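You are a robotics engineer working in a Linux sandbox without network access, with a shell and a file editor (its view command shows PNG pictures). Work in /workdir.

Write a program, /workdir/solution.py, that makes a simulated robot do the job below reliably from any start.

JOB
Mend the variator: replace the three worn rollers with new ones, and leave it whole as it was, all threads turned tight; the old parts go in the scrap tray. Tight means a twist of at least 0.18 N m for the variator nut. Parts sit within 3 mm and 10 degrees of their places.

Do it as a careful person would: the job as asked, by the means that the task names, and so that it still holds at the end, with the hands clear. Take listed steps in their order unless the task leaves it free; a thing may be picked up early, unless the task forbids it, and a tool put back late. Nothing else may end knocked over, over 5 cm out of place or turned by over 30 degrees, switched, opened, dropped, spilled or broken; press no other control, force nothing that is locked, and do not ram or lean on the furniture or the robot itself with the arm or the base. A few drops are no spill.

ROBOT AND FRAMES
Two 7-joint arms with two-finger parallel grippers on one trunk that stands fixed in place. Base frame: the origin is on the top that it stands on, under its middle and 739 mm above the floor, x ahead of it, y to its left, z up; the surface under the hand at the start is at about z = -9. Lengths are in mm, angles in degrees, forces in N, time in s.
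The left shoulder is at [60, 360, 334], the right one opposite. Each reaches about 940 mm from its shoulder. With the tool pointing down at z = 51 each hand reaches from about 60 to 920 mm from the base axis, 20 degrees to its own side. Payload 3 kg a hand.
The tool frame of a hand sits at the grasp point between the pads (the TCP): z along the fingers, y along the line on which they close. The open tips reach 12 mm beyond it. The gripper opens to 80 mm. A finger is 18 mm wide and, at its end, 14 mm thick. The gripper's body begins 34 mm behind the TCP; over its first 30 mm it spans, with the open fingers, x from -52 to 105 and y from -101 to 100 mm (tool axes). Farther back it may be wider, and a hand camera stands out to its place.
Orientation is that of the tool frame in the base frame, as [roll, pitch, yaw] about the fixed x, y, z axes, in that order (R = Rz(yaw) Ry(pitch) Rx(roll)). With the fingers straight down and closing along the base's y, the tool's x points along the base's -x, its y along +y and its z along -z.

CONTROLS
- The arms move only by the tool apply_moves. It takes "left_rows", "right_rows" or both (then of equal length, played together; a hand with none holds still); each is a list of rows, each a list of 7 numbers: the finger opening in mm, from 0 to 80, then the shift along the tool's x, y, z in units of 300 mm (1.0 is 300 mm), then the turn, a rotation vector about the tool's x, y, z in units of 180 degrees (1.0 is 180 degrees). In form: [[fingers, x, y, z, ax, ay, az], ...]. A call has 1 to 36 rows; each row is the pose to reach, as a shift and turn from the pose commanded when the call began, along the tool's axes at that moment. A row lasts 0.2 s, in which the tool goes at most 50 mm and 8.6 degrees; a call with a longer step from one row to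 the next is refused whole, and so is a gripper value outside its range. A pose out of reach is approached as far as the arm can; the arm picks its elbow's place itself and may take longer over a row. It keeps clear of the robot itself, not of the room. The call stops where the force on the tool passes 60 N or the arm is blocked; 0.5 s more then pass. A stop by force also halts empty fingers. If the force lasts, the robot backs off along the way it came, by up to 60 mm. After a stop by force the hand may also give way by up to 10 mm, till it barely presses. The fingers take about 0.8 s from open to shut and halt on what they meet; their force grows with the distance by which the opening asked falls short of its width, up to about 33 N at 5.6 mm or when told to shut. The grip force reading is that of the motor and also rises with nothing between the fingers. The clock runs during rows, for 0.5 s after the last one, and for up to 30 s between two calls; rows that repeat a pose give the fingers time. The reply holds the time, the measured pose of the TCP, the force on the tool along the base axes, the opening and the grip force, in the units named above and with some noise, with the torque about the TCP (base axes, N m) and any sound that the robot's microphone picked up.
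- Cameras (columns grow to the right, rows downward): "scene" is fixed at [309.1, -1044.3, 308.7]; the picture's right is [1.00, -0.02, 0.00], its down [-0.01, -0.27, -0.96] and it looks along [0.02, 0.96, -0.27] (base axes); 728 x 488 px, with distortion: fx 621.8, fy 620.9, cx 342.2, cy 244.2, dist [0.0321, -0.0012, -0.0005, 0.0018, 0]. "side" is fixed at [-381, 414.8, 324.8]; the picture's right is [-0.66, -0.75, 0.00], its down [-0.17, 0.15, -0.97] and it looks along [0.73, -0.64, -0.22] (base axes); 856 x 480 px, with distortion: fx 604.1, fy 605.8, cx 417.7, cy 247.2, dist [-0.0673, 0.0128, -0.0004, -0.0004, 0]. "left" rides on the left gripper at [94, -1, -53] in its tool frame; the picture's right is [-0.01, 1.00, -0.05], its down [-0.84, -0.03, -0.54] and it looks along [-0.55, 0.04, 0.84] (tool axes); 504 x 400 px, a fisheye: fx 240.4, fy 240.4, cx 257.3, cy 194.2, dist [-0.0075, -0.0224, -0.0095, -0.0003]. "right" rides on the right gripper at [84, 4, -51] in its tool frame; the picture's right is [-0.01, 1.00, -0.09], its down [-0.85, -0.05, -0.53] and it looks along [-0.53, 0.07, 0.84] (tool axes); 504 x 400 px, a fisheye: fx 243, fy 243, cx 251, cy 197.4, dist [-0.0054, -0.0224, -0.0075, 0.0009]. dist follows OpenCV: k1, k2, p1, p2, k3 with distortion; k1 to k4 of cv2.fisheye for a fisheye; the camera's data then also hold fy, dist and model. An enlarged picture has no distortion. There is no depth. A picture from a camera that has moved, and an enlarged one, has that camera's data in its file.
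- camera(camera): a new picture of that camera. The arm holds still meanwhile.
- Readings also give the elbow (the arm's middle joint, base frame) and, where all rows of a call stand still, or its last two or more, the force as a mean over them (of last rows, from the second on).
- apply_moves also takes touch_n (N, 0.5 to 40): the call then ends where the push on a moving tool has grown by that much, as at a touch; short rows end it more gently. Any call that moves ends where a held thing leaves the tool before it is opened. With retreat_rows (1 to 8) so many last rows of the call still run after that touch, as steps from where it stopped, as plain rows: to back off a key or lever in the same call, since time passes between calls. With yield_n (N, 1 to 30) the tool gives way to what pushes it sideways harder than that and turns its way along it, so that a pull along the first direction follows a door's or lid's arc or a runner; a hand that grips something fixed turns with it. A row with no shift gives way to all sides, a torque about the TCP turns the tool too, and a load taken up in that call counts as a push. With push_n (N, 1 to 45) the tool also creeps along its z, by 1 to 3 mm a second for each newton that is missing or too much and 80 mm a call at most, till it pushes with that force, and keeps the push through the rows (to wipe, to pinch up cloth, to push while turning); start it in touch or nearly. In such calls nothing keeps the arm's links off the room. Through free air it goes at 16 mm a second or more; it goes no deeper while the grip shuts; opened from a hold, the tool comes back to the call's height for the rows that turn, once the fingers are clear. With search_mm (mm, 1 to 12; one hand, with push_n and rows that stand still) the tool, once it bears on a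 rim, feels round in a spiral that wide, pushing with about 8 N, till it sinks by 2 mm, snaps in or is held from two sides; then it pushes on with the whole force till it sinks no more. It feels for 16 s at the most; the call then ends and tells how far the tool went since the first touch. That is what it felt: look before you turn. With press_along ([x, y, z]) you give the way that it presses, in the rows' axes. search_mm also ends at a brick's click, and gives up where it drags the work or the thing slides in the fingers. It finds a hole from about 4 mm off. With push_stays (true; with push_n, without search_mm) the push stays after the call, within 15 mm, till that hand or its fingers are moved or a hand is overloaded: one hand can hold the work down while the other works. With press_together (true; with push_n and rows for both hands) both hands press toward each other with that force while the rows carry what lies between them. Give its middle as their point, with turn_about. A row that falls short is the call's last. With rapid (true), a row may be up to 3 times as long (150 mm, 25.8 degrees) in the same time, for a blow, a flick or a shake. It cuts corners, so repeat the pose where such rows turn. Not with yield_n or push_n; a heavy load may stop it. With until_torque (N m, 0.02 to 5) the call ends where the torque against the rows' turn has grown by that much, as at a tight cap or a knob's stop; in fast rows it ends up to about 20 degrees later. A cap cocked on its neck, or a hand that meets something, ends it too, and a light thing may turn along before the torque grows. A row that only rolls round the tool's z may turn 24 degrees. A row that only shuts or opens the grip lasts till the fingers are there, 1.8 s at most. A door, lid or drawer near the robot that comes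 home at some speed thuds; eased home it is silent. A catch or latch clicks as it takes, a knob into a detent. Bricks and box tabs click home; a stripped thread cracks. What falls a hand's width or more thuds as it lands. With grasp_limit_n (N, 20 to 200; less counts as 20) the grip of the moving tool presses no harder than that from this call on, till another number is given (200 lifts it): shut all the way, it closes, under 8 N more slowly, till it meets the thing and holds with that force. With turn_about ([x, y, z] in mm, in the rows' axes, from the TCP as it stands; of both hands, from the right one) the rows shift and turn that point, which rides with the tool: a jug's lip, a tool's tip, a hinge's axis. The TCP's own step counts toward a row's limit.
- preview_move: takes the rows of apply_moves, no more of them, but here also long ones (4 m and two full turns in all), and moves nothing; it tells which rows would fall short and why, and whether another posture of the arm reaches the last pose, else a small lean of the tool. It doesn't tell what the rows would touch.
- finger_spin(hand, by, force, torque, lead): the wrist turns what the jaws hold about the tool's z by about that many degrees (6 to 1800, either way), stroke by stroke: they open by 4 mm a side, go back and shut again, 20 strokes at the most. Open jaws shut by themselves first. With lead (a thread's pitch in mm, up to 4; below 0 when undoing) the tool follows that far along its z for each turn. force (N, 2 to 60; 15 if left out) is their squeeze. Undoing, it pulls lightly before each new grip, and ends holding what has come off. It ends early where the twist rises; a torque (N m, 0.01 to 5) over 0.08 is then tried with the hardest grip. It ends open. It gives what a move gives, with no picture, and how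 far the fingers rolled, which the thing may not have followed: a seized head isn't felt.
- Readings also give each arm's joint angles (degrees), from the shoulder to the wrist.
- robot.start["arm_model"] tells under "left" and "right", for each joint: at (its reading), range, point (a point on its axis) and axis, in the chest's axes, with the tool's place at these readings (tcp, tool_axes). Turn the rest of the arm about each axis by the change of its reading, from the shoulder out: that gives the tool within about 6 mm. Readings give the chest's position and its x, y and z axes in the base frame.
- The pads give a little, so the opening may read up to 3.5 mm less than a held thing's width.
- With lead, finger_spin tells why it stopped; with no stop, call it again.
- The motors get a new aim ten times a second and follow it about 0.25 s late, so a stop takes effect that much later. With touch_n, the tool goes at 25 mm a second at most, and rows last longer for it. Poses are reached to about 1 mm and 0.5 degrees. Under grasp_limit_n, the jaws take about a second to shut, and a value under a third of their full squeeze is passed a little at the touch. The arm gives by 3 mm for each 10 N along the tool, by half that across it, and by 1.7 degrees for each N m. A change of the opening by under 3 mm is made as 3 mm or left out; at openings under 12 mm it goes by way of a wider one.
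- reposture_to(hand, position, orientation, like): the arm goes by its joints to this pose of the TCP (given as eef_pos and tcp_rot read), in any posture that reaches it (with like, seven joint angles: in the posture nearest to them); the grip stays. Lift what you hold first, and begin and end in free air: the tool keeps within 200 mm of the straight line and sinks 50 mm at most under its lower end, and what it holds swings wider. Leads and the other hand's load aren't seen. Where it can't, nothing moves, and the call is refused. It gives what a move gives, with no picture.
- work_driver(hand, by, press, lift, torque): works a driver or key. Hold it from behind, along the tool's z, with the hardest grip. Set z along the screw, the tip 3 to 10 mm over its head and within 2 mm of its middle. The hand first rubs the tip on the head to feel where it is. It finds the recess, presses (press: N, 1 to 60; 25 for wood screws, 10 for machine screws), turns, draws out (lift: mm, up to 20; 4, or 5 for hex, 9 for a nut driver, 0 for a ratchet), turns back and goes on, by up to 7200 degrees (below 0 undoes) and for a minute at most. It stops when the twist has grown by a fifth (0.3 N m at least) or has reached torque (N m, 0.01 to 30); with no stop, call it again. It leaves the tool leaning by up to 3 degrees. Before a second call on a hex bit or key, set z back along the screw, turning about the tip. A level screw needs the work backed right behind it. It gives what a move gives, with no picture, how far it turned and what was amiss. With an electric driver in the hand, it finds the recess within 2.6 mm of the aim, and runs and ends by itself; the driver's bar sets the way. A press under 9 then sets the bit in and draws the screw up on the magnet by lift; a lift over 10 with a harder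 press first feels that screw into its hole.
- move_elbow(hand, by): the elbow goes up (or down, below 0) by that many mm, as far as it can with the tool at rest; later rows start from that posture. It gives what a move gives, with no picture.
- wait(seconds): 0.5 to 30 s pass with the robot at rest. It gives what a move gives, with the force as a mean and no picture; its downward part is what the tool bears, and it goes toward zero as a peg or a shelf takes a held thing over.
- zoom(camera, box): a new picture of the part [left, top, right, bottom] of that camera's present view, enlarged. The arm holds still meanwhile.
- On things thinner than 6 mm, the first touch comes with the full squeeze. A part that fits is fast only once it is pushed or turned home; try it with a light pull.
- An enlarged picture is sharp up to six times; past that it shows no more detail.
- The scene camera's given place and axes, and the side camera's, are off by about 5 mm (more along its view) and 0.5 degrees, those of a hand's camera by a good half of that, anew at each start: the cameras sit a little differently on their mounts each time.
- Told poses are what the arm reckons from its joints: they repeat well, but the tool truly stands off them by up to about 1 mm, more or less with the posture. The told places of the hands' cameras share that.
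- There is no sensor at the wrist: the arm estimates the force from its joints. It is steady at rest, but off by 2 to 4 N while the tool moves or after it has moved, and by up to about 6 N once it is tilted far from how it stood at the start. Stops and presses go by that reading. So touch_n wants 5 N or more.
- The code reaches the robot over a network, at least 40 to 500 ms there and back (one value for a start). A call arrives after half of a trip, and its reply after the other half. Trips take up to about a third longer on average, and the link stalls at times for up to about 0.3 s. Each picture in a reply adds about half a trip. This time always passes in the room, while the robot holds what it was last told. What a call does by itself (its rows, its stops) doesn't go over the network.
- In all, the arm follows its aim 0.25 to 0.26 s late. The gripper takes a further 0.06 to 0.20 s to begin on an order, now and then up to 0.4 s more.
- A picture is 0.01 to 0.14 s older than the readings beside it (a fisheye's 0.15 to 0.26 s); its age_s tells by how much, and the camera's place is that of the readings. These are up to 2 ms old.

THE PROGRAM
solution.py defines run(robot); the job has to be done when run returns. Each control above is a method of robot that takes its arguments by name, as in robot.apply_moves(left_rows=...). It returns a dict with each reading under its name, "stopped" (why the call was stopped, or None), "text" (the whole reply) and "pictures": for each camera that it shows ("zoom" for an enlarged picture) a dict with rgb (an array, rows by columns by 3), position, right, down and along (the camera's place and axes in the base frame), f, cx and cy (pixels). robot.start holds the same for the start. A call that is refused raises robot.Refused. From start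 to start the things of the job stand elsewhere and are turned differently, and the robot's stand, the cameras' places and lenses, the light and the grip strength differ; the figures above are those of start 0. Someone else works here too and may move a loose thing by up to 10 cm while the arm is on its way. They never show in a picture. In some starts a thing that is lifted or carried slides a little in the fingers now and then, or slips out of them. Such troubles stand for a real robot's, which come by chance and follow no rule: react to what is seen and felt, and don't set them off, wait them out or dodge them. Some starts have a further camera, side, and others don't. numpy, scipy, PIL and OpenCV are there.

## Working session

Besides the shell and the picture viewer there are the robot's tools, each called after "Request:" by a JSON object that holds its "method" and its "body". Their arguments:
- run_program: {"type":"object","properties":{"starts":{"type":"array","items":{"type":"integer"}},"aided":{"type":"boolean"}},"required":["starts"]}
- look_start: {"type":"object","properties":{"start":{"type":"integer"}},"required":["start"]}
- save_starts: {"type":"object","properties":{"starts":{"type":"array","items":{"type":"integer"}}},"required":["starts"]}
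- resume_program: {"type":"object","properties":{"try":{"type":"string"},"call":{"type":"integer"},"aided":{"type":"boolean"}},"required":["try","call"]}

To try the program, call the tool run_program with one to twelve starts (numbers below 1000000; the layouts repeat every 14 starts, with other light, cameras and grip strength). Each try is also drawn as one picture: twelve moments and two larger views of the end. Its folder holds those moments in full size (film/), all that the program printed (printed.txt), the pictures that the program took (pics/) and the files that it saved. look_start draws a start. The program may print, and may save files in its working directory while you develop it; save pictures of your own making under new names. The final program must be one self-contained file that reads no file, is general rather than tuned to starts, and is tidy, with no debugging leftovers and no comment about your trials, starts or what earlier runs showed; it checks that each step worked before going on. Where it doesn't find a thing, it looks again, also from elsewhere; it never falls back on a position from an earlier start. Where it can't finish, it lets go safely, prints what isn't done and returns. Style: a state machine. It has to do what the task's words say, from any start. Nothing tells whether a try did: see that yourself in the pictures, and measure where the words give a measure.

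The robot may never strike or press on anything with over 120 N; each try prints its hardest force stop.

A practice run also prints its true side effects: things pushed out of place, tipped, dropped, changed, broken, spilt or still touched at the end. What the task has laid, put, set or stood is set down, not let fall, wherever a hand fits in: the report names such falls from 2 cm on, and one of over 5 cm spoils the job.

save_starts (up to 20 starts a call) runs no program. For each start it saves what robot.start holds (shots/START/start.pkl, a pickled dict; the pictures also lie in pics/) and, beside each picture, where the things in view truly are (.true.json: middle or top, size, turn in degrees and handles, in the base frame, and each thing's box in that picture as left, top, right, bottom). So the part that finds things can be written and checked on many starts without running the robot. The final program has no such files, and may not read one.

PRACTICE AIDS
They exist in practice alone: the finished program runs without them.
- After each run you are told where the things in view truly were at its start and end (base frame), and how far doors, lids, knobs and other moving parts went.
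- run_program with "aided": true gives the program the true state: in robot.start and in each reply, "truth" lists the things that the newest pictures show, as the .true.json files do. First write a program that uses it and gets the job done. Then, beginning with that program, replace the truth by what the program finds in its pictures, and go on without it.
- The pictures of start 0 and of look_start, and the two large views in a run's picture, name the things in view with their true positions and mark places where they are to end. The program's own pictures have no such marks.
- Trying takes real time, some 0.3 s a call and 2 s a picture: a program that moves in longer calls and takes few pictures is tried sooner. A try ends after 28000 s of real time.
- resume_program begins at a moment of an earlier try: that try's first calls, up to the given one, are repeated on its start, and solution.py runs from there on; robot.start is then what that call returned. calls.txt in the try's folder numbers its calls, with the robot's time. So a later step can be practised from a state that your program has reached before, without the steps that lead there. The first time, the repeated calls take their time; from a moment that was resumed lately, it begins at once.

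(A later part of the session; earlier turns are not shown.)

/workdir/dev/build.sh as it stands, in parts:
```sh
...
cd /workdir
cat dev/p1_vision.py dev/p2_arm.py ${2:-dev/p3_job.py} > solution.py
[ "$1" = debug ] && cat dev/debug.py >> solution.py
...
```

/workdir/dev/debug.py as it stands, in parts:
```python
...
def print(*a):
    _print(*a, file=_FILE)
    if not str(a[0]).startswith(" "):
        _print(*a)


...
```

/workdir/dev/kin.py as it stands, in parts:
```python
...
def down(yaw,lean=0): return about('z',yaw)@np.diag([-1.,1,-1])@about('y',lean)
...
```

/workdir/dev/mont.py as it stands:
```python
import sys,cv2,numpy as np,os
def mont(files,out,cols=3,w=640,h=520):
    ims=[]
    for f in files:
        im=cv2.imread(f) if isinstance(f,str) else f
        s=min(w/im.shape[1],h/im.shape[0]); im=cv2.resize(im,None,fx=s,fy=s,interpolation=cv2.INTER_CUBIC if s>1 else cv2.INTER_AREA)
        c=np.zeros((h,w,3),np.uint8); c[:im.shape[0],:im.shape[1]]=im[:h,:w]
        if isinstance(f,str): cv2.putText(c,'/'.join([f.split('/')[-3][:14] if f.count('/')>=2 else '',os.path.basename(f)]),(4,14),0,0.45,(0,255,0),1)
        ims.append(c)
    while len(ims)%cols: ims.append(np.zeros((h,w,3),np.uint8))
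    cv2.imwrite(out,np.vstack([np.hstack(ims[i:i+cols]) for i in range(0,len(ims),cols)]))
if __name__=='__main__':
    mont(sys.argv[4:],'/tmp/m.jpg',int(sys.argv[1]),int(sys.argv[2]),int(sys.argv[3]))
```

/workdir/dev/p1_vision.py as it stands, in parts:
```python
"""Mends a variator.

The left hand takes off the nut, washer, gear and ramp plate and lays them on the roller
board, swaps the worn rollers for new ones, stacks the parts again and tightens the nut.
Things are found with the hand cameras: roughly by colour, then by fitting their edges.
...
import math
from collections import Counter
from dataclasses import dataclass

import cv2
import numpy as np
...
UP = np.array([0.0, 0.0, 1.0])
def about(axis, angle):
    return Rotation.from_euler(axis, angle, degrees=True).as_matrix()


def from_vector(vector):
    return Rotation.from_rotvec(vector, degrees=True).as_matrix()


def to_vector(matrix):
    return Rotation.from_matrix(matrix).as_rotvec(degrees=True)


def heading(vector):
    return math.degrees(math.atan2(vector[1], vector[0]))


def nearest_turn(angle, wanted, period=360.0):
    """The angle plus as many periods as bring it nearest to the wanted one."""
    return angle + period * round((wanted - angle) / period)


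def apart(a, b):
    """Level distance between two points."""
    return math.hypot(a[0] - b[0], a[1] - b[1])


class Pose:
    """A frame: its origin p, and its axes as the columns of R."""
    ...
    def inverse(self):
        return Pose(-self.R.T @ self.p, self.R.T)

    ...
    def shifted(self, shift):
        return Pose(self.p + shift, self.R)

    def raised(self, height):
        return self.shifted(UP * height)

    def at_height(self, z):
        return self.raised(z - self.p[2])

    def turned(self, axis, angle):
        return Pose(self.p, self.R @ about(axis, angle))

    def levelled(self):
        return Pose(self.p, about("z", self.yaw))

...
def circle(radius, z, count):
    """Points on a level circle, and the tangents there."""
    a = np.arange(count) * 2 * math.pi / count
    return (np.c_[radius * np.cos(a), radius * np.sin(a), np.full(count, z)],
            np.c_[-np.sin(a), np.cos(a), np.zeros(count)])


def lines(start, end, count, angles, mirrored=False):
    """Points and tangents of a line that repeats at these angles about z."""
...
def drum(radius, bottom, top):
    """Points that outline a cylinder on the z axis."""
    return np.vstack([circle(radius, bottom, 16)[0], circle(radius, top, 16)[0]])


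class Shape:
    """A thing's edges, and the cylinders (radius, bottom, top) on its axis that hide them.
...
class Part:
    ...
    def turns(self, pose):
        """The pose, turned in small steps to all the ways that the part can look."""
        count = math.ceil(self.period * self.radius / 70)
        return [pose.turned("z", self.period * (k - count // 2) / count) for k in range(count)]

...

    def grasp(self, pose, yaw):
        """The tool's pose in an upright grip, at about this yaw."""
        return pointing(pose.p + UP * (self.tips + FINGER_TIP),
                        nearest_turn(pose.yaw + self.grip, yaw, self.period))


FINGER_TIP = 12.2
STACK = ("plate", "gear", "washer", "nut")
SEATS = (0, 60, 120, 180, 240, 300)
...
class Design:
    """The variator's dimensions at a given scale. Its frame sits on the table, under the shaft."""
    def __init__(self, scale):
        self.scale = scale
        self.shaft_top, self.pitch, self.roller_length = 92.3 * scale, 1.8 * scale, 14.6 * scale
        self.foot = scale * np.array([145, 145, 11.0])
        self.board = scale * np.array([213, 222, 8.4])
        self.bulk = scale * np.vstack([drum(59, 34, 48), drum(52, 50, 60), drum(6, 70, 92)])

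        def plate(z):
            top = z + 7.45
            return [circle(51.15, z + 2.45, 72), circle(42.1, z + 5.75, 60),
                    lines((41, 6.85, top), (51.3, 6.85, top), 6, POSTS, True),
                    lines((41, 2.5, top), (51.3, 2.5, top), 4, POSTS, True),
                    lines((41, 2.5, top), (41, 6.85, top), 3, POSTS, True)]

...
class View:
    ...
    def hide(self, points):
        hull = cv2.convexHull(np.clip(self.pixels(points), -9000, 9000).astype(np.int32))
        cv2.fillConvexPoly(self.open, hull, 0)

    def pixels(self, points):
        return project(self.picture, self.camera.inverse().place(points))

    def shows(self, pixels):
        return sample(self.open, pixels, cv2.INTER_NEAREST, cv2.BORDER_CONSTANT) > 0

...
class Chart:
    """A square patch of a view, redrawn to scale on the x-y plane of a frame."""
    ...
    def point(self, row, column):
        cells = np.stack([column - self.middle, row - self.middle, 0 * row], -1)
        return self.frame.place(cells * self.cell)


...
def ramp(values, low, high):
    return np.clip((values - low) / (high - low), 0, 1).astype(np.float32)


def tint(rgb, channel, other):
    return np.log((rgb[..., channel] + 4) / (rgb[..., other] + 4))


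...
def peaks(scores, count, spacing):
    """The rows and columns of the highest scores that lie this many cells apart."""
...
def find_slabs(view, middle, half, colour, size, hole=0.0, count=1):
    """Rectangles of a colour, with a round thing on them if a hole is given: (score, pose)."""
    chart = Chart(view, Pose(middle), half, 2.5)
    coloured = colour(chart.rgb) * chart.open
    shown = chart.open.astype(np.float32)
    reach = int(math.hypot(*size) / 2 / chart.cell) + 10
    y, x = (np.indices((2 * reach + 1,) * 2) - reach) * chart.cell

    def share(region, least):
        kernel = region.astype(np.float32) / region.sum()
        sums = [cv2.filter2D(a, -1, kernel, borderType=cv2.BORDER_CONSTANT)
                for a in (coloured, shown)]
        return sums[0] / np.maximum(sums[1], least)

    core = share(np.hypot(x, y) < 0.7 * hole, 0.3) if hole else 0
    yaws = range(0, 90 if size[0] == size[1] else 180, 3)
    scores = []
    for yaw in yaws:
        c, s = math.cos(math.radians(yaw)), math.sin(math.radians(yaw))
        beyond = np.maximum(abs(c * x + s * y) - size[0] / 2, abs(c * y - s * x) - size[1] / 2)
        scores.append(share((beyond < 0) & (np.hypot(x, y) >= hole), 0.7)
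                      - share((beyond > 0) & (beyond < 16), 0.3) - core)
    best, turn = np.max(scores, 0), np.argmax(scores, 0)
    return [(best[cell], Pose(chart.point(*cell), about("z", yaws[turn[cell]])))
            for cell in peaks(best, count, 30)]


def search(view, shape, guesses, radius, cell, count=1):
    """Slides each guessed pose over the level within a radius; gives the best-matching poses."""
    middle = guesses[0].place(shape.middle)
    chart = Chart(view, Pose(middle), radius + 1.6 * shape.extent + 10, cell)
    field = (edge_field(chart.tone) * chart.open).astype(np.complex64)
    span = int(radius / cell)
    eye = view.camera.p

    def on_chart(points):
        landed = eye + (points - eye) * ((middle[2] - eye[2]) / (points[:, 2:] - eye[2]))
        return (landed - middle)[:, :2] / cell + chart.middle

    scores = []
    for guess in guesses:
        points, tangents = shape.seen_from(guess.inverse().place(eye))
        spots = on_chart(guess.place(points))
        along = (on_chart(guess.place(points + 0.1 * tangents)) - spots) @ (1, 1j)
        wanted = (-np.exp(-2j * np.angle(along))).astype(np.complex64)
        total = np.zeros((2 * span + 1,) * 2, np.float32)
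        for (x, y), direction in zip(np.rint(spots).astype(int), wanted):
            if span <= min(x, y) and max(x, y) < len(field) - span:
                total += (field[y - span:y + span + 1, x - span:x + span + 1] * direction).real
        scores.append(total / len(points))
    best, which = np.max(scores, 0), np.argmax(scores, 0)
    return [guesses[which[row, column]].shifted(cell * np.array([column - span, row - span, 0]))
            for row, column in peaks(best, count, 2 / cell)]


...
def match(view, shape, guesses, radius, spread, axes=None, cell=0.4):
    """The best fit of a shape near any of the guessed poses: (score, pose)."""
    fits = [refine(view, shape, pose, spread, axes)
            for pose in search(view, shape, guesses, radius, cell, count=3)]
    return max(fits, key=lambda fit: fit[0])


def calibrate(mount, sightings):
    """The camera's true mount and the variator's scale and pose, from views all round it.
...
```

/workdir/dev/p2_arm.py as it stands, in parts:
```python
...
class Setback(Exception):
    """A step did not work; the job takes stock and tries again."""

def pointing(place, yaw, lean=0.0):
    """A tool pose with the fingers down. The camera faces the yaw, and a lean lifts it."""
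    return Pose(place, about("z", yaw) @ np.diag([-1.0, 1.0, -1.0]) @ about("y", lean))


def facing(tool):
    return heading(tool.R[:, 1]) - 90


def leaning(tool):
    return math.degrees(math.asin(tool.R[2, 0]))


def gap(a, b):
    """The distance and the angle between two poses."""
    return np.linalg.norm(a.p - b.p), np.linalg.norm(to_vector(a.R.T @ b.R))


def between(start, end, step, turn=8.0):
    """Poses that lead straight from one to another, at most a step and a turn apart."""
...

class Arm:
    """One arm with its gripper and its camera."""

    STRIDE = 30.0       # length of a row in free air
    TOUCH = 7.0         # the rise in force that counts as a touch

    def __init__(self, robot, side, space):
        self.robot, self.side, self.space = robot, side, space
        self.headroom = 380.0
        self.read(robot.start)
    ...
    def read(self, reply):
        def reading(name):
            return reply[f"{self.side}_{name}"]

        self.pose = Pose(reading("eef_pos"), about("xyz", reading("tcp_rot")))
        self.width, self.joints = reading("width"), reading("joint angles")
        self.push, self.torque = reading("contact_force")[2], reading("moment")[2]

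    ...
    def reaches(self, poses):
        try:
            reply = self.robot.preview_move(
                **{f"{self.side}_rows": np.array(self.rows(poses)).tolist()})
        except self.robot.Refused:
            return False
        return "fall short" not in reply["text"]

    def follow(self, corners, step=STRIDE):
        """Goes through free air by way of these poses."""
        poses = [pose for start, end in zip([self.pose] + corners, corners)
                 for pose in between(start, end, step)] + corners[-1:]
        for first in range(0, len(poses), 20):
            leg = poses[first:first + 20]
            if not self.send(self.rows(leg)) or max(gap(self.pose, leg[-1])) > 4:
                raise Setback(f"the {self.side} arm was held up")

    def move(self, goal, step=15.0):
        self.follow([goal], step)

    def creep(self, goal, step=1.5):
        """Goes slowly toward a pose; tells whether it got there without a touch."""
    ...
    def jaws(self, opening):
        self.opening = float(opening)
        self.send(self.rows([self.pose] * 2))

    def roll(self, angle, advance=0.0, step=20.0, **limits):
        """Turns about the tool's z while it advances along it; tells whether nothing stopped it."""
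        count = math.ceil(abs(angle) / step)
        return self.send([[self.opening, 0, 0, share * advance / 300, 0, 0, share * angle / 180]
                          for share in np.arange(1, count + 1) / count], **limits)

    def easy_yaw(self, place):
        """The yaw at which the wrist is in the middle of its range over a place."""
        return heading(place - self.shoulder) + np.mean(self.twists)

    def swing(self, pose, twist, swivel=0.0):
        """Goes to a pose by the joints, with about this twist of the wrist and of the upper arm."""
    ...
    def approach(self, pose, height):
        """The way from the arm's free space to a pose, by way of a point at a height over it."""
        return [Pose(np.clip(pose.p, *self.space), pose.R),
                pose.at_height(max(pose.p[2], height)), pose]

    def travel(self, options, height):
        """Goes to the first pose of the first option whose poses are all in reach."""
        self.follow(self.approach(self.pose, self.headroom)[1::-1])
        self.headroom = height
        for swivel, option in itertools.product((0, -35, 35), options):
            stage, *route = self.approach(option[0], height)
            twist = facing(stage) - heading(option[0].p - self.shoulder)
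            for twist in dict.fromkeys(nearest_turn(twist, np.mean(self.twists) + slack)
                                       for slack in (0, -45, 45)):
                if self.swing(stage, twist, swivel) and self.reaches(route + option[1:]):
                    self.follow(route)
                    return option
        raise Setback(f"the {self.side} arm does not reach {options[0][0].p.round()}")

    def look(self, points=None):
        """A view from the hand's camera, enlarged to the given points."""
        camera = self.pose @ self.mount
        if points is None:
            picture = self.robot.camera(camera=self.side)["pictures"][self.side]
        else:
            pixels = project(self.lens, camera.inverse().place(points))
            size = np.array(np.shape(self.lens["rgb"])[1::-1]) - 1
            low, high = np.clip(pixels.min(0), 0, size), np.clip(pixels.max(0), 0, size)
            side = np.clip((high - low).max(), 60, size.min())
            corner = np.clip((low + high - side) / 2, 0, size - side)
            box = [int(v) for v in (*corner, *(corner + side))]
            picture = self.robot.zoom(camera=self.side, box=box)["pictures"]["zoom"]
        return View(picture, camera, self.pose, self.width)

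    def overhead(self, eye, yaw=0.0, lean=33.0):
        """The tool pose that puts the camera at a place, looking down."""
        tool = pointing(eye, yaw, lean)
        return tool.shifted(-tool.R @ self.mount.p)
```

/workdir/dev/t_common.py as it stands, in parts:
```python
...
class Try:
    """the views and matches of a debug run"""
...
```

View /tmp/m.jpg

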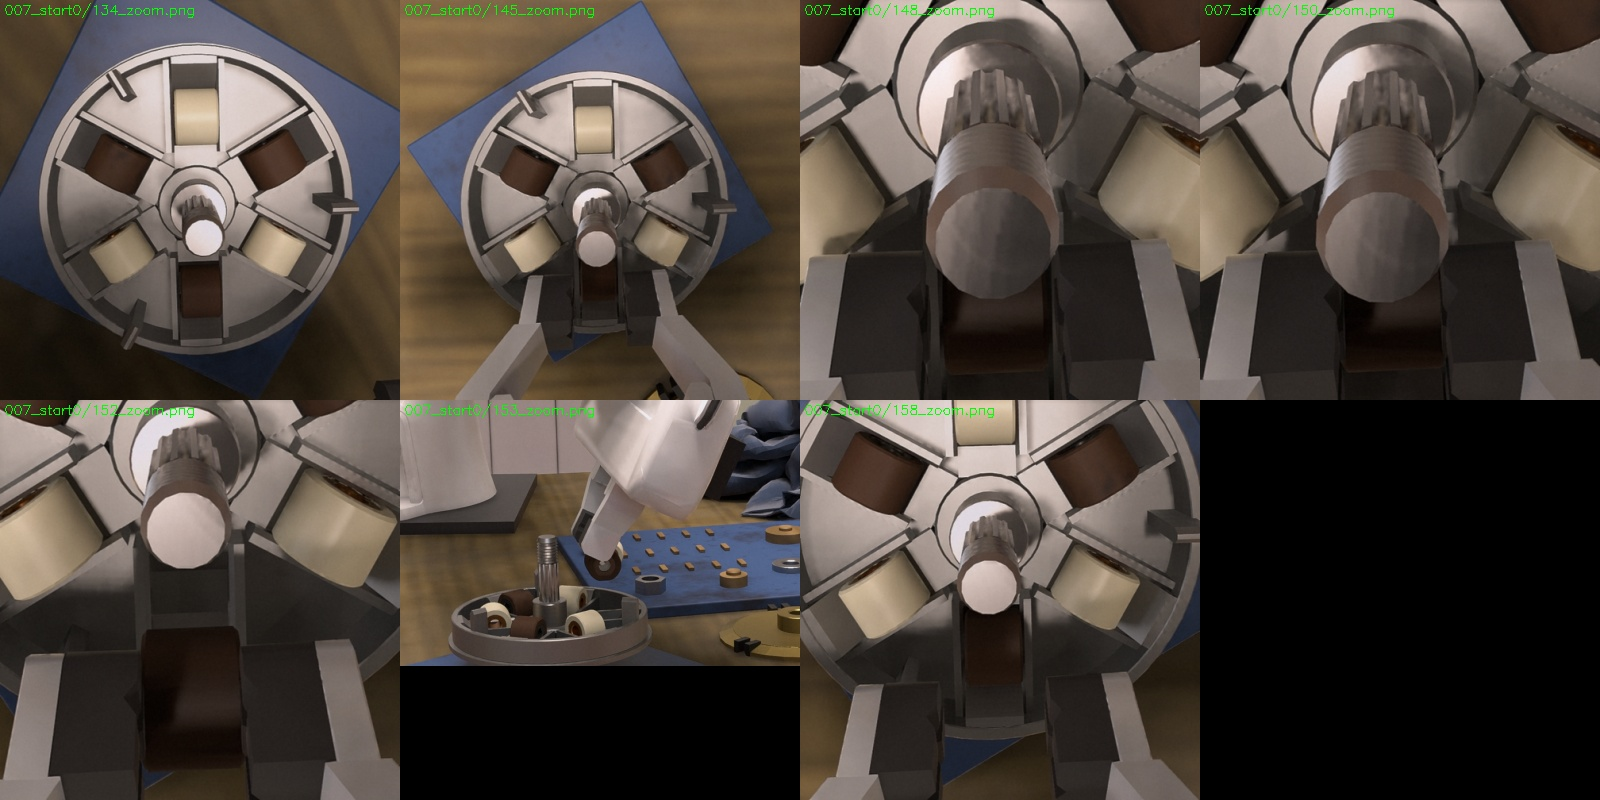

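```bash
cd /workdir && python3 - <<'E'
import re
p='dev/p1_vision.py'; s=open(p).read()
s=s.replace('''from collections import Counter
from dataclasses import dataclass
''','''from dataclasses import dataclass
from enum import Enum, auto
''')
s=s.replace('''    def grasp(self, pose, yaw):
        """The tool's pose in an upright grip, at about this yaw."""
        return pointing(pose.p + UP * (self.tips + FINGER_TIP),
                        nearest_turn(pose.yaw + self.grip, yaw, self.period))


FINGER_TIP = 12.2
''','''    def grasp(self, pose, yaw, lean=0.0):
        """The tool's pose in a grip from above, at about this yaw."""
        tips = pose.p + UP * (self.tips + abs(PAD_CORNER[0] * math.sin(math.radians(lean))))
        yaw = nearest_turn(pose.yaw + self.grip, yaw, self.period)
        return pointing(tips, yaw, lean, UP * FINGER_TIP)


FINGER_TIP = 12.2
PAD_CORNER = (-9.0, 0.0, FINGER_TIP)
''')
s=s.replace('''        self.bulk = scale *''','''        self.board_edges = Shape(scale, [lines((106.5, -105, 8.4), (106.5, 105, 8.4), 32, (0, 180)),
                                         lines((111, -100, 8.4), (111, 100, 8.4), 32, (90, 270))])
        self.bulk = scale *''')
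s=s.replace('''    """Rectangles of a colour, with a round thing on them if a hole is given: (score, pose)."""
    chart = Chart(view, Pose(middle), half, 2.5)
    coloured = colour(chart.rgb) * chart.open
    shown = chart.open.astype(np.float32)
    reach = int(math.hypot(*size) / 2 / chart.cell) + 10
''','''    """Boxes of a colour, with a round thing on them if a hole is given: (score, pose)."""
    chart, top = (Chart(view, Pose(middle).raised(z), half, 2.5) for z in (0, size[2]))
    shown = (chart.open & top.open).astype(np.float32)
    coloured = np.minimum(colour(chart.rgb), colour(top.rgb)) * shown
    reach = int(math.hypot(*size[:2]) / 2 / chart.cell) + 10
''')
s=s.replace('''def search(view,''','''def find_blobs(view, middle, half, radius, count):
    """The places where something of about this radius stands out from what is around it."""
    chart = Chart(view, Pose(middle), half, radius / 5)
    ground = cv2.medianBlur((255 * chart.tone).astype(np.uint8), 31) / 255
    odd = ramp(np.linalg.norm(chart.tone - ground, axis=2), 0.03, 0.25)
    distance = np.hypot(*(np.indices((21, 21)) - 10))
    core, ring = distance <= 4, abs(distance - 9) <= 1
    scores = cv2.filter2D(odd, -1, core / core.sum() - 1.5 * ring / ring.sum()) * chart.open
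    return [chart.point(*cell) for cell in peaks(scores, count, 8) if scores[cell] > 0.12]


def search(view,''')
open(p,'w').write(s)

p='dev/p2_arm.py'; s=open(p).read()
s=s.replace('''def pointing(place, yaw, lean=0.0):
    """A tool pose with the fingers down. The camera faces the yaw, and a lean lifts it."""
    return Pose(place, about("z", yaw) @ np.diag([-1.0, 1.0, -1.0]) @ about("y", lean))
''','''def pointing(place, yaw, lean=0.0, point=(0, 0, 0)):
    """The pose that puts a point of the tool at a place, with the fingers down.

    The hand's camera faces the yaw, and a lean lifts it.
    """
    axes = about("z", yaw) @ np.diag([-1.0, 1.0, -1.0]) @ about("y", lean)
    return Pose(place - axes @ point, axes)
''')
s=s.replace('''class Arm:
''','''def in_way(tool, opening, points):
    """Whether any of the points lies where the fingers or the gripper's body would be."""
    x, y, z = tool.inverse().place(points).T
    fingers = (abs(x) < 11) & (abs(y) < opening / 2 + 15.5) & (z < FINGER_TIP + 1)
    return (fingers | (abs(x - 28) < 84) & (abs(y) < 105) & (z < -30)).any()


class Arm:
''')
a=s.index('    def travel(self'); b=s.index('    def look(self')
s=s[:a]+'''    def short_cut(self, poses, height):
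        """Goes straight over to the first of the poses, if the arm's posture suits them all."""
        goal = poses[0]
        twist = (self.sense * self.joints[6] + nearest_turn(facing(goal) - facing(self.pose), 0)
                 + heading(self.pose.p - self.shoulder) - heading(goal.p - self.shoulder))
        if abs(self.joints[2]) > 50 or not self.twists[0] + 15 < twist < self.twists[1] - 15:
            return False
        start, end = self.approach(self.pose, self.headroom)[1], self.approach(goal, height)[1]
        halfway = Pose((start.p + end.p) / 2, start.R @ from_vector(to_vector(start.R.T @ end.R) / 2))
        route = [start, halfway.at_height(max(start.p[2], end.p[2])), end, goal]
        if not self.reaches(route + poses[1:]):
            return False
        self.headroom = height
        self.follow(route)
        return True

    def travel(self, options, height):
        """Goes to the first pose of an option whose poses are all in reach; gives its number."""
        if self.short_cut(options[0], height):
            return 0
        self.follow(self.approach(self.pose, self.headroom)[1::-1])
        self.headroom = height
        for swivel, (number, poses) in itertools.product((0, -35, 35), enumerate(options)):
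            stage, *route = self.approach(poses[0], height)
            twist = facing(stage) - heading(poses[0].p - self.shoulder)
            for twist in dict.fromkeys(nearest_turn(twist, np.mean(self.twists) + slack)
                                       for slack in (0, -45, 45)):
                if self.swing(stage, twist, swivel) and self.reaches(route + poses[1:]):
                    self.follow(route)
                    return number
        raise Setback(f"the {self.side} arm does not reach {options[0][0].p.round()}")

'''+s[b:]
s=s[:s.index('\n    def overhead(')]
s=s.replace('''        poses = [pose for start, end in zip([self.pose] + corners, corners)
                 for pose in between(start, end, step)] + corners[-1:]''','''        poses = [pose for start, end in zip([self.pose] + corners, corners)
                 for pose in between(start, end, step)] + corners[-1:]''')
open(p,'w').write(s)
E
cat > dev/p3_job.py <<'E'


# ------------------------------------------------------------------------------ the bench

LEFT_SPACE = ((300, -160, 190), (370, 120, 400))
RIGHT_SPACE = ((330, -680, 200), (520, -400, 600))
RIGHT_REST = pointing((500, -670, 550), -35)
RIGHT_BASE, LEFT_BASE, TRUNK = (60, -360), (60, 360), (0, 0)
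LOOKOUTS = (((320, -90, 470), 0), ((340, 110, 430), -30), ((360, -250, 450), -20))
BENCH_MIDDLE, BENCH_HALF = (280, -100), 520
TRAY_SIZE, TRAY_FLOOR = (152, 120, 33), 3.0


def handy(points, nearest, margin=0.0):
    """Whether the left hand can work at these places from all sides."""
    def distance(to):
        return np.linalg.norm(points[..., :2] - to, axis=-1)

    return ((distance(LEFT_BASE) > nearest + margin) & (distance(LEFT_BASE) < 668 - margin)
            & (distance(RIGHT_BASE) > 312 + margin) & (distance(TRUNK) > 235 + margin))


def box(size, margin=0.0):
    """The corners of a box that stands on the origin."""
    x, y = size[0] / 2 + margin, size[1] / 2 + margin
    return np.array(list(itertools.product((-x, x), (-y, y), (0, size[2]))))


class Bench:
    """A map of where the table and the board are bare, and of where tall things may stand."""

    CELL = 2.0

    def __init__(self, wide, close, board, variator, design):
        self.board, self.design = board, design
        frame = Pose((*BENCH_MIDDLE, board.p[2]))
        table = Chart(wide, frame, BENCH_HALF, self.CELL)
        top = Chart(close, frame.raised(design.board[2]), BENCH_HALF, self.CELL)
        wide.hide(variator.place(np.vstack([box(design.foot, 10), 1.15 * design.bulk])))
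        behind_variator = table.open & ~wide.shows(wide.pixels(table.points))
        self.points = table.points
        on_board = self.under(board.place(box(design.board)))
        wood = handy(self.points, 250) & (blueness(table.rgb) == 0) & ~behind_variator
        self.bare = [(self.plain(table, wood, 0.16) | behind_variator) & ~on_board,
                     self.plain(top, on_board, 0.45) & on_board]
        other = ~(self.bare[0] | on_board)
        self.tall = cv2.morphologyEx(other.astype(np.uint8), cv2.MORPH_OPEN, np.ones((15, 15))) > 0

    @staticmethod
    def plain(chart, region, tolerance):
        """The cells that have the colour which is usual in a region."""
        change = np.log((chart.rgb + 4) / (np.median(chart.rgb[region & chart.open], axis=0) + 4))
        light = change.mean(2, keepdims=True)
        alike = (np.linalg.norm(change - light, axis=2) < tolerance) & (abs(light[..., 0]) < 0.8)
        return cv2.medianBlur((alike & chart.open).astype(np.uint8), 3) > 0

    def draw(self, shape, points):
        mask = np.zeros(shape, np.float32)
        cells = np.rint(points[:, :2] / self.CELL).astype(np.int32)
        return cv2.fillConvexPoly(mask, cv2.convexHull(cells), 1)

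    def under(self, outline):
        """The cells under an outline."""
        return self.draw(self.points.shape[:2], outline - self.points[0, 0]) > 0

    def avoids(self, mask, outline):
        """For each cell whether an outline, with its origin there, keeps off the masked cells."""
        reach = math.ceil(np.abs(outline[:, :2]).max() / self.CELL)
        kernel = self.draw((2 * reach + 1,) * 2, outline + reach * self.CELL)
        return cv2.filter2D(mask.astype(np.float32), -1, kernel) < 0.5

    def ground(self, place):
        """The point of the table or the board at a place."""
        inside = all(abs(self.board.inverse().place(place)[:2]) < self.design.board[:2] / 2)
        return np.array([*place[:2], self.board.p[2] + inside * self.design.board[2]])

    def nearest(self, cells, place):
        places = self.points[cells]
        if not len(places):
            return None
        return self.ground(places[np.linalg.norm(places - place, axis=1).argmin()])

    def work_place(self, variator):
        """The nearest free place at which all of the variator's seats are in reach."""
        free = self.avoids(~self.bare[0], box(self.design.foot, 5) @ variator.R.T)
        return self.nearest(free & handy(self.points, 420, 12), variator.p)

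    def spot(self, part, yaw, variator, others):
        """A free place near the variator where a hand at this yaw can lay a part down."""
        hand = Pose(R=about("z", yaw))
        outline = np.vstack([part.outline(hand, 6), hand.place(box((18, part.width + 36, 0), 5))])
        taken = self.under(variator.place(box(self.design.foot, 20)))
        for item in others:
            taken |= self.under(item.outline(max(item.part.width / 2 + 22 - item.part.radius, 6)))
        tall = self.tall | self.under(variator.place(self.design.bulk))
        free = handy(self.points, 310) & self.avoids(
            tall, hand.place(box((162, 202, 0), 6) - (29, 0, 0)))
        for bare in reversed(self.bare):
            place = self.nearest(free & self.avoids(taken | ~bare, outline), variator.p)
            if place is not None:
                return place
        return None


# -------------------------------------------------------------------------------- the job

WORN, NEW, METAL = "worn roller", "new roller", "metal"
WORN_COUNT = 3
CLEAR = 135.0           # height over the table at which a loaded hand clears the variator
LEAN = 28.0             # with this lean the pads' corners fit beside a seated roller
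STROKE = 240.0          # turn of the wrist between two grips on the nut
PRESS = 3.5             # pressing this far down keeps the variator from turning with the nut
TWIST = 0.38            # N m; the twist asked for, and the error of the wrist's reading
ON_GROUND = (2, 2, 0.05, 0.05, 0.05, 10)
PATIENCE = 40           # setbacks that the job puts up with


class State(Enum):
    """The job's states. Each is carried out by the method of Job that has its name."""
    MAKE_ROOM = auto()
    SURVEY = auto()
    SLIDE_NEAR = auto()
    MEASURE = auto()
    UNDO_NUT = auto()
    TAKE_OFF = auto()
    LAY_DOWN = auto()
    INSPECT = auto()
    EXTRACT = auto()
    FIND_TRAY = auto()
    SCRAP = auto()
    HUNT = auto()
    FETCH = auto()
    SEAT_ROLLER = auto()
    PUT_ON = auto()
    RUN_DOWN_NUT = auto()
    TIGHTEN = auto()
    SLIDE_BACK = auto()
    RECOVER = auto()
    DONE = auto()


@dataclass(eq=False)
class Item:
    """A part off the variator. While it is held, its pose is in the tool's frame."""
    kind: str
    part: Part
    pose: Pose
    misses: int = 0

    @property
    def middle(self):
        return self.pose.place(UP * self.part.height / 2)

    def outline(self, margin=0.0):
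        return self.part.outline(self.pose, margin)


class Job:
    """What is known of the work, the choice of the next state, and the states themselves."""

    def __init__(self, robot):
        self.arm = Arm(robot, "left", LEFT_SPACE)
        self.idle_arm = Arm(robot, "right", RIGHT_SPACE)
        self.design, self.table, self.measured = Design(1.0), -5.0, False
        self.variator = self.home = self.tray = self.bench = None
        self.placed = False         # the variator has been brought to where it is worked on
        self.level = len(STACK)     # how many parts are on the shaft
        self.seats = None           # what lies in each seat
        self.grey = np.ones(3)      # the colour of bare metal
        self.held, self.lying, self.last_seen = None, [], None
        self.scrapped = 0
        self.renewed = self.nut_down = self.tight = False

    def next_state(self):
        if gap(self.idle_arm.pose, RIGHT_REST)[0] > 30:
            return State.MAKE_ROOM
        if not self.variator or not self.bench:
            return State.SURVEY
        if self.held:
            return self.state_for_load()
        if self.tight:
            return State.SLIDE_BACK if apart(self.variator.p, self.home.p) > 20 else State.DONE
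        if not self.placed and not handy(self.variator.p, 420):
            return State.SLIDE_NEAR
        if not self.measured:
            return State.MEASURE
        if self.missing():
            return State.HUNT
        if self.renewed:
            if self.level < len(STACK):
                return State.FETCH
            return State.TIGHTEN if self.nut_down else State.RUN_DOWN_NUT
        if self.level:
            return State.UNDO_NUT if self.level == len(STACK) else State.TAKE_OFF
        if not self.seats:
            return State.INSPECT
        if not self.tray:
            return State.FIND_TRAY
        return State.EXTRACT if self.seats_with(WORN) else State.FETCH

    def state_for_load(self):
        if self.held.kind == WORN:
            return State.SCRAP if self.tray else State.FIND_TRAY
        if self.held.kind != self.wanted() or self.held.misses > 1:
            return State.LAY_DOWN
        if self.held.kind == NEW:
            by_its_ends = self.arm.width < self.design.roller_length + 1
            return State.SEAT_ROLLER if by_its_ends else State.LAY_DOWN
        return State.PUT_ON

    def seats_with(self, kind):
        return [angle for angle in SEATS if self.seats[angle] == kind]

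    def wanted(self):
        """The kind of thing to pick up from the bench next, if any."""
        if self.renewed:
            return STACK[self.level] if self.level < len(STACK) else None
        if self.seats and not self.seats_with(WORN):
            return WORN if self.scrapped < WORN_COUNT else NEW
        return None

    def missing(self):
        """The kinds of thing that should lie on the bench, but whose place is not known."""
        return [kind for kind in (*STACK[self.level:], self.wanted())
                if kind and all(item.kind != kind for item in self.lying)]

    # Looking

    def look(self, points=None):
        """A view past what the hand holds."""
        view = self.arm.look(points)
        if self.held:
            view.hide(self.arm.pose.place(self.held.outline(2)))
        return view

    def lookouts(self):
        """Views of the whole bench, from one place after another."""
        for eye, yaw in LOOKOUTS:
            self.arm.travel([[pointing(eye, yaw, 33, self.arm.mount.p)]], 0)
            yield self.look()

    def on_table(self, view, pose):
        """The pose on the table that looks the same in a view, but for its size."""
        eye = view.camera.p
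        share = (self.table - eye[2]) / (pose.p[2] - eye[2])
        return Pose(eye + share * (pose.p - eye), about("z", pose.yaw))

    def find_blue(self, wide, shape, size, hole=0.0):
        """The pose of a thing with a blue foot, and a close view of it."""
        for score, rough in find_slabs(wide, (*BENCH_MIDDLE, self.table), BENCH_HALF,
                                       blueness, size, hole, count=3):
            if score > 0.3:
                close = self.look(rough.place(box((*size[:2], 50), 20)))
                guesses = [rough.turned("z", quarter + turn).raised(z) for quarter, turn, z in
                           itertools.product((0, 90, 180, 270), (0, -2, 2, -4, 4), (0, -14, 14))]
                score, pose = match(close, shape, guesses, 14, (3, 3, 10, 1, 1, 3), cell=0.8)
                if score > 0.5:
                    return self.on_table(close, pose), close
        return None, None

    def sight_variator(self):
        """Brings the variator's pose up to date from where the hand is; gives the view."""
        view = self.look(self.variator.place(drum(85, 10, 60)))
        heights, play = ((0,), 0.3) if self.measured else ((0, -5, 5, -10, 10, -15, 15), 8)
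        guesses = [self.variator.turned("z", turn).raised(z)
                   for z in heights for turn in (0, -3, 3, -6, 6, -9, 9, -12, 12)]
        score, pose = match(view, self.design.variator[self.level], guesses, 14,
                            (3, 3, play, 0.2, 0.2, 2), cell=0.6)
        if score < 0.5:
            self.variator, self.placed = None, False
            raise Setback("the variator is not where it was")
        self.variator = self.on_table(view, pose)
        return view

    def visit_shaft(self, yaw, back=0.0):
        """Hovers over the shaft, or some way back from it and up, and sights the variator."""
        hover = pointing(self.variator.p + UP * CLEAR, yaw, 0, (back, 0, back))
        self.arm.travel([[hover, pointing(self.variator.p + UP * 70, yaw)]], hover.p[2])
        return self.sight_variator()

    def visit_seat(self, angle):
        """Hovers over a seat, leaning outward, and sights the variator; gives the seat's pose."""
        seat = self.variator @ self.design.seat(angle)
        grip = pointing(seat.p + UP * 10, seat.yaw, LEAN, PAD_CORNER)
        self.arm.travel([[grip.at_height(self.table + CLEAR), grip]], self.table + CLEAR)
        self.sight_variator()
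        return self.variator @ self.design.seat(angle)

    def sight_on_shaft(self, name):
        """The pose of a part that is the top one on the shaft, or None if it is not seen there."""
        part = self.design.parts[name]
        seat = self.variator.raised(part.seat)
        view = self.look(part.outline(seat.raised(3), 9))
        heights = range(0, 11, 2) if name == "nut" else (0,)
        fits = [match(view, part.shape, [seat] if name == "plate" else part.turns(seat.raised(z)),
                      2.0, (1, 1, 0.1, 0.05, 0.05, 10), cell=0.3) for z in heights]
        score, pose = max(fits, key=lambda fit: fit[0] - 0.1 * apart(fit[1].p, seat.p))
        return pose if score > 0.3 and apart(pose.p, seat.p) < 2.5 else None

    def top_part(self, yaw):
        """Hovers over the shaft; gives the top part on it."""
        self.visit_shaft(yaw)
        name = STACK[self.level - 1]
        pose = self.sight_on_shaft(name)
        if not pose:
            raise Setback(f"the {name} is not seen on the shaft")
        return Item(name, self.design.parts[name], pose)

    def sight_lying(self, item, radius):
        """Brings a lying thing's pose up to date; tells whether it is seen within the radius."""
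        view = self.look(item.outline(radius + 5))
        score, pose = match(view, item.part.shape, item.part.turns(item.pose), radius, ON_GROUND)
        if score < 0.42 or item.kind in (WORN, NEW) and item.kind != self.stuff(view, item.part, pose):
            return False
        item.pose = pose.levelled()
        return True

    def sight_load(self):
        """Brings the held thing's pose in the hand up to date."""
        item, tool = self.held, self.arm.pose
        view = self.arm.look(tool.place(item.outline(9)))
        spread = (2, 0.5, 0.3, 0.5, 0.1 if item.kind == NEW else 3, 5)
        score, pose = match(view, item.part.shape, [tool @ item.pose], 6, spread, tool.R)
        if score < 0.35:
            item.misses += 2
            raise Setback(f"the {item.kind} has shifted in the fingers")
        item.pose = tool.inverse() @ pose

    def stuff(self, view, part, pose):
        """What the colour at a roller's place tells: a worn roller, a new one, or bare metal."""
        colour = view.colour(pose.place(drum(4, 0.6 * part.height, 0.8 * part.height)))
        if colour is None:
            return None
        red, yellow = tint(colour / self.grey, 0, 1), tint(colour / self.grey, 1, 2)
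        print("  stuff", colour, round(float(red), 2), round(float(yellow), 2))
        if red > 0.16:
            return WORN if red > yellow else None
        return NEW if yellow > 0.11 else METAL

    # Handling

    def work_yaw(self):
        """An easy yaw at which the fingers fit between the plate's guides."""
        return nearest_turn(self.variator.yaw + 30, self.arm.easy_yaw(self.variator.p) + 30, 120)

    def lower(self, goal, last=12.0):
        """Comes down on a pose, the last part of the way by feel; gives the height left over it."""
        self.arm.move(goal.raised(last))
        self.arm.creep(goal)
        return self.arm.pose.p[2] - goal.p[2]

    def close_on(self, width, what):
        self.arm.jaws(0)
        if abs(self.arm.width + 1 - width) > 1.6:
            raise Setback(f"the fingers missed the {what}")

    def grasp(self, item, tool, width, play, last=12.0):
        """Comes down round a thing with some play, and shuts the fingers on it."""
        self.arm.jaws(width + play)
        self.arm.move(tool.raised(last))
        if not self.arm.creep(tool):
            if self.arm.pose.p[2] - tool.p[2] > 2.5:
                raise Setback(f"the fingers met something beside the {item.kind}")
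            self.arm.move(self.arm.pose.raised(0.5))
        self.close_on(width, item.kind)

    def lift(self, item, height):
        """Takes a gripped thing for the hand's load, and lifts it."""
        item.pose, item.misses = self.arm.pose.inverse() @ item.pose, 0
        self.held = item
        self.arm.move(self.arm.pose.raised(height), step=6)
        self.check_load()

    def check_load(self):
        if self.arm.width < 5:
            raise Setback(f"the {self.held.kind} has slipped out of the fingers")

    def let_go(self, play, height):
        """Opens the fingers a little and draws them up; gives what they held."""
        self.check_load()
        item, self.held = self.held, None
        item.pose, item.misses = self.arm.pose @ item.pose, 0
        self.last_seen = item.pose.p
        self.arm.jaws(self.arm.width + 1 + play)
        self.arm.move(self.arm.pose.raised(height))
        return item

    def slide_to(self, goal):
        """Takes the variator by its middle and slides it over the table to a pose."""
        arm, scale = self.arm, self.design.scale
        self.visit_shaft(self.work_yaw())
        width = (12 * scale, self.design.parts["plate"].width, *[self.design.parts["gear"].width] * 3)[self.level]
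        arm.jaws(width + 22)
        grip = pointing(self.variator.p + UP * 62 * scale, self.work_yaw(), 0, UP * FINGER_TIP)
        arm.move(grip.raised(48))
        if not arm.creep(grip if self.measured else grip.raised(-14)):
            arm.move(arm.pose.raised(3))
        self.close_on(width, "variator")
        end = goal @ self.variator.inverse() @ arm.pose
        self.variator = None
        arm.move(end, step=5)
        arm.jaws(width + 12)
        arm.move(arm.pose.at_height(self.table + CLEAR))
        self.variator = goal
        self.sight_variator()

    def grip_nut(self, turn):
        """Grips the nut by its flats, with the wrist about this far from its middle."""
        yaw = self.arm.easy_yaw(self.variator.p) + turn
        nut = self.top_part(yaw)
        nut.pose.p[:2] = self.variator.p[:2]
        self.grasp(nut, nut.part.grasp(nut.pose, yaw), nut.part.width, 8.5)
        return nut

    def regrip_nut(self, nut, turn):
        """After a stroke by this turn, goes back by as much for a new grip."""
        nut.pose = nut.pose.raised(-turn / 360 * self.design.pitch)
        self.arm.jaws(nut.part.width + 8.5)
        self.arm.roll(-turn)
        self.arm.move(pointing(nut.part.grasp(nut.pose, 0).p, facing(self.arm.pose)))
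        self.close_on(nut.part.width, "nut")

    def ways_to_take(self, item):
        """Grips on a lying thing that have room, best first: (tool pose, width, play)."""
        part, outward = item.part, heading(item.pose.p - self.arm.shoulder)
        ways = [(part.grasp(item.pose, outward + turn, lean), part.width, 8)
                for turn, lean in ((-30, 0), (0, 25), (60, 0), (-120, 0))]
        if part is self.design.roller:
            yaw = nearest_turn(item.pose.yaw, outward, 180)
            ways[:0] = [(pointing(item.middle + UP * 0.7, yaw + turn, lean, PAD_CORNER),
                         self.design.roller_length, 5) for turn, lean in ((0, LEAN), (0, 38), (180, 10))]
        around = np.vstack([self.variator.place(self.design.bulk)]
                           + [other.outline() for other in self.lying if other is not item])
        ways = [(tool, width, play) for tool, width, play in ways
                if not in_way(tool, width + play, around)]
        first = item.misses % max(len(ways), 1)
        return ways[first:] + ways[:first]

    # States

    def make_room(self):
        """Takes the right arm out of the left one's way."""
        self.idle_arm.travel([[RIGHT_REST]], 0)

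    def survey(self):
        """Finds the variator and the board, and maps the bench."""
        design = self.design
        for wide in self.lookouts():
            if not self.variator:
                self.variator, _ = self.find_blue(wide, design.variator[self.level], design.foot, 62)
                self.home = self.home or self.variator
            if self.variator and not self.bench:
                board, close = self.find_blue(wide, design.board_edges, design.board)
                self.bench = board and Bench(wide, close, board, self.variator, design)
            if self.variator and self.bench:
                return
        raise Setback("the variator or the roller board is not in sight")

    def slide_near(self):
        """Slides the variator to where the hand can lean over each of its seats."""
        place = self.bench.work_place(self.variator)
        if place is not None:
            self.slide_to(Pose(place, self.variator.R))
        self.placed = True

    def measure(self):
        """Learns the camera's mount and the variator's size by sight, and its height by touch."""
        arm, rough, sightings = self.arm, self.variator, []
        for turn, height in ((110, 225), (110, 135), (0, 135), (0, 225), (-110, 225), (-110, 135)):
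            hover = pointing(rough.p + UP * height, arm.easy_yaw(rough.p) + turn)
            arm.travel([[hover]], self.table + CLEAR)
            view = self.look(rough.place(drum(80, 10, 60)))
            score, pose = match(view, Design(1.0).variator[self.level],
                                [rough.raised(z) for z in (0, -4, 4, -8, 8, -12, 12, -16, 16)],
                                16, (3, 3, 5, 1, 1, 2), cell=0.6)
            if score < 0.55:
                self.variator, self.placed = None, False
                raise Setback("the variator is not where it was")
            sightings.append((view, pose))
        mount, scale, variator = calibrate(arm.mount, sightings)
        gear = Design(scale).parts["gear"]
        on_gear = pointing(variator.p + UP * (gear.seat + gear.height + FINGER_TIP), facing(arm.pose))
        arm.jaws(32 * scale)
        arm.move(on_gear.raised(28))
        if arm.creep(on_gear.raised(10), step=3) and not arm.creep(on_gear.raised(-10), step=0.6):
            error = arm.pose.p[2] - on_gear.p[2]
        else:
            raise Setback("the gear is not felt where it is seen")
        print("  CAL", mount.p - arm.mount.p, round(scale, 4), variator.p, round(error, 2))
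        arm.mount, self.design = mount.raised(-error), Design(scale)
        self.variator = variator.raised(error)
        self.table, self.measured, self.bench = self.variator.p[2], True, None
        arm.move(hover)
        arm.jaws(80)

    def undo_nut(self):
        """Unscrews the nut stroke by stroke, till a light pull lifts it."""
        arm, lead = self.arm, self.design.pitch * STROKE / 360
        nut = self.grip_nut(-STROKE / 2)
        arm.roll(-1, PRESS)
        arm.roll(-39, step=5)
        arm.roll(40 - STROKE, -lead - PRESS)
        for _ in range(11):
            self.regrip_nut(nut, -STROKE)
            hold = arm.pose.inverse() @ Pose(nut.pose.p, about("z", facing(arm.pose) - nut.part.grip))
            arm.roll(-STROKE, -lead)
            near_the_end = nut.pose.p[2] > self.table + self.design.shaft_top - 6
            if near_the_end and arm.creep(arm.pose.raised(7), step=1):
                self.level -= 1
                self.lift(Item(nut.kind, nut.part, arm.pose @ hold), 20)
                return
        raise Setback("the nut does not come off")

    def take_off(self):
        """Lifts the top part off the shaft."""
        item = self.top_part(self.work_yaw())
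        rise = self.design.shaft_top - item.part.seat
        self.grasp(item, item.part.grasp(item.pose, self.work_yaw()), item.part.width, 8)
        self.level -= 1
        self.lift(item, rise + 10)

    def lay_down(self):
        """Lays the held part on a free place of the board or the table."""
        item, goals = self.held, []
        for yaw in (-70, -25, -115, 20, -160):
            place = self.bench.spot(item.part, yaw, self.variator, self.lying)
            if place is not None:
                hand = item.pose.inverse()
                goals.append(Pose(place, about("z", yaw - facing(hand))) @ hand)
        if not goals:
            raise Setback(f"there is no free place for the {item.kind}")
        goals.sort(key=lambda goal: -round(goal.p[2] - goals[0].p[2]))
        goal = goals[self.arm.travel([[goal.raised(40), goal] for goal in goals], self.table + CLEAR)]
        if not 0.5 < self.lower(goal.raised(-4), 28) < 6.5:
            self.check_load()
            self.bench.bare = [bare & ~self.bench.under(goal.place(drum(12, 0, 0)))
                               for bare in self.bench.bare]
            raise Setback(f"the place for the {item.kind} is not flat")
        self.let_go(8, 55)
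        item.pose = item.pose.levelled()
        if not self.sight_lying(item, 8):
            raise Setback(f"the {item.kind} is not seen where it was laid")
        self.lying.append(item)

    def inspect(self):
        """Sees what lies in each seat of the open variator."""
        if apart(self.arm.pose.p, self.variator.p) > 50 or leaning(self.arm.pose) < 20:
            hover = pointing(self.variator.p + UP * (CLEAR + 20), self.work_yaw(), LEAN, (30, 0, 0))
            self.arm.travel([[hover]], self.table + CLEAR)
        self.arm.jaws(60)
        view = self.sight_variator()
        grey = view.colour(self.variator.place(
            self.design.scale * lines((32, 0, 40), (42, 0, 40), 5, range(30, 360, 60))[0]))
        self.grey = grey / grey.mean()
        seats = {}
        for angle in SEATS:
            seat, roller = self.variator @ self.design.seat(angle), self.design.roller
            seats[angle] = self.stuff(view, roller, seat)
            if seats[angle] == NEW:
                score, pose = match(view, roller.shape, [seat], 3, ON_GROUND)
                if score < 0.3 or apart(pose.p, seat.p) > 2.5 or gap(pose, seat)[1] > 9:
                    seats[angle] = None
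        if None in seats.values():
            self.arm.move(pointing(self.arm.pose.p, facing(self.arm.pose)))
            raise Setback("it is not clear what lies in the seats")
        self.seats = seats
        self.renewed = len(self.seats_with(NEW)) == len(SEATS)

    def extract(self):
        """Pinches a worn roller by its ends and lifts it out of its seat."""
        angle = self.seats_with(WORN)[0]
        item = Item(WORN, self.design.roller, self.visit_seat(angle))
        grip = pointing(item.middle + UP * 3.2, item.pose.yaw, LEAN, PAD_CORNER)
        self.grasp(item, grip, self.design.roller_length, 3.6)
        self.seats[angle] = METAL
        self.lift(item, 30)

    def sight_tray(self, view, middle, half):
        score, pose = find_slabs(view, (*middle[:2], self.table), half, redness, TRAY_SIZE)[0]
        print("  tray", round(float(score), 2), pose.p, round(pose.yaw))
        self.tray = pose if score > 0.5 else None
        return self.tray

    def find_tray(self):
        if not any(self.sight_tray(wide, BENCH_MIDDLE, BENCH_HALF) for wide in self.lookouts()):
            raise Setback("the scrap tray is not in sight")

    def scrap(self):
        """Sets the held roller down in the scrap tray."""
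        tray, yaw = self.tray, heading(self.arm.shoulder - self.tray.p)
        floor = tray.raised(TRAY_FLOOR + self.held.part.height / 2)
        in_row = floor.place((30 * (self.scrapped - 1), 0, 0))
        nearest = min(floor.place(box((76, 46, 0))), key=lambda spot: apart(spot, LEFT_BASE))
        goals = [pointing(spot, yaw, lean, self.held.middle)
                 for spot, lean in ((in_row, 25), (in_row, 36), (nearest, 36), (nearest, 46))
                 if apart(spot, LEFT_BASE) < 790 + 2.5 * lean or lean > 40]
        goal = goals[self.arm.travel([[goal.at_height(self.table + CLEAR), goal] for goal in goals],
                                     self.table + CLEAR)]
        if not self.sight_tray(self.look(), tray.p, 220) or apart(self.tray.p, tray.p) > 20:
            raise Setback("the scrap tray is not where it was")
        if self.lower(goal.shifted(self.tray.p - tray.p).raised(-3), 45) > 23:
            raise Setback("the roller does not get down into the tray")
        self.let_go(6, 50)
        self.scrapped += 1

    def hunt(self):
        """Looks for a kind of thing whose place is not known: on the shaft, then on the bench."""
        kind, design = self.missing()[0], self.design
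        near = self.bench.board.p if self.last_seen is None or kind == NEW else self.last_seen
        if kind == STACK[self.level]:
            self.visit_shaft(self.work_yaw())
            if self.sight_on_shaft(kind):
                self.level += 1
                return
        forms = [design.parts[kind]] if kind in STACK else [design.roller, design.standing_roller]
        count = len(self.seats_with(METAL)) if kind == NEW else 1
        self.arm.jaws(80)
        for wide in self.lookouts():
            places = find_blobs(wide, (*BENCH_MIDDLE, self.table + 12), BENCH_HALF, forms[0].radius, 24)
            for place in sorted(places, key=lambda place: apart(place, near)):
                if apart(place, self.variator.p) < 60 or any(
                        apart(place, item.pose.p) < item.part.radius + 4 for item in self.lying):
                    continue
                for part in forms:
                    item = Item(kind, part, Pose(self.bench.ground(place)))
                    if self.sight_lying(item, part.radius):
                        self.lying.append(item)
                        count -= 1
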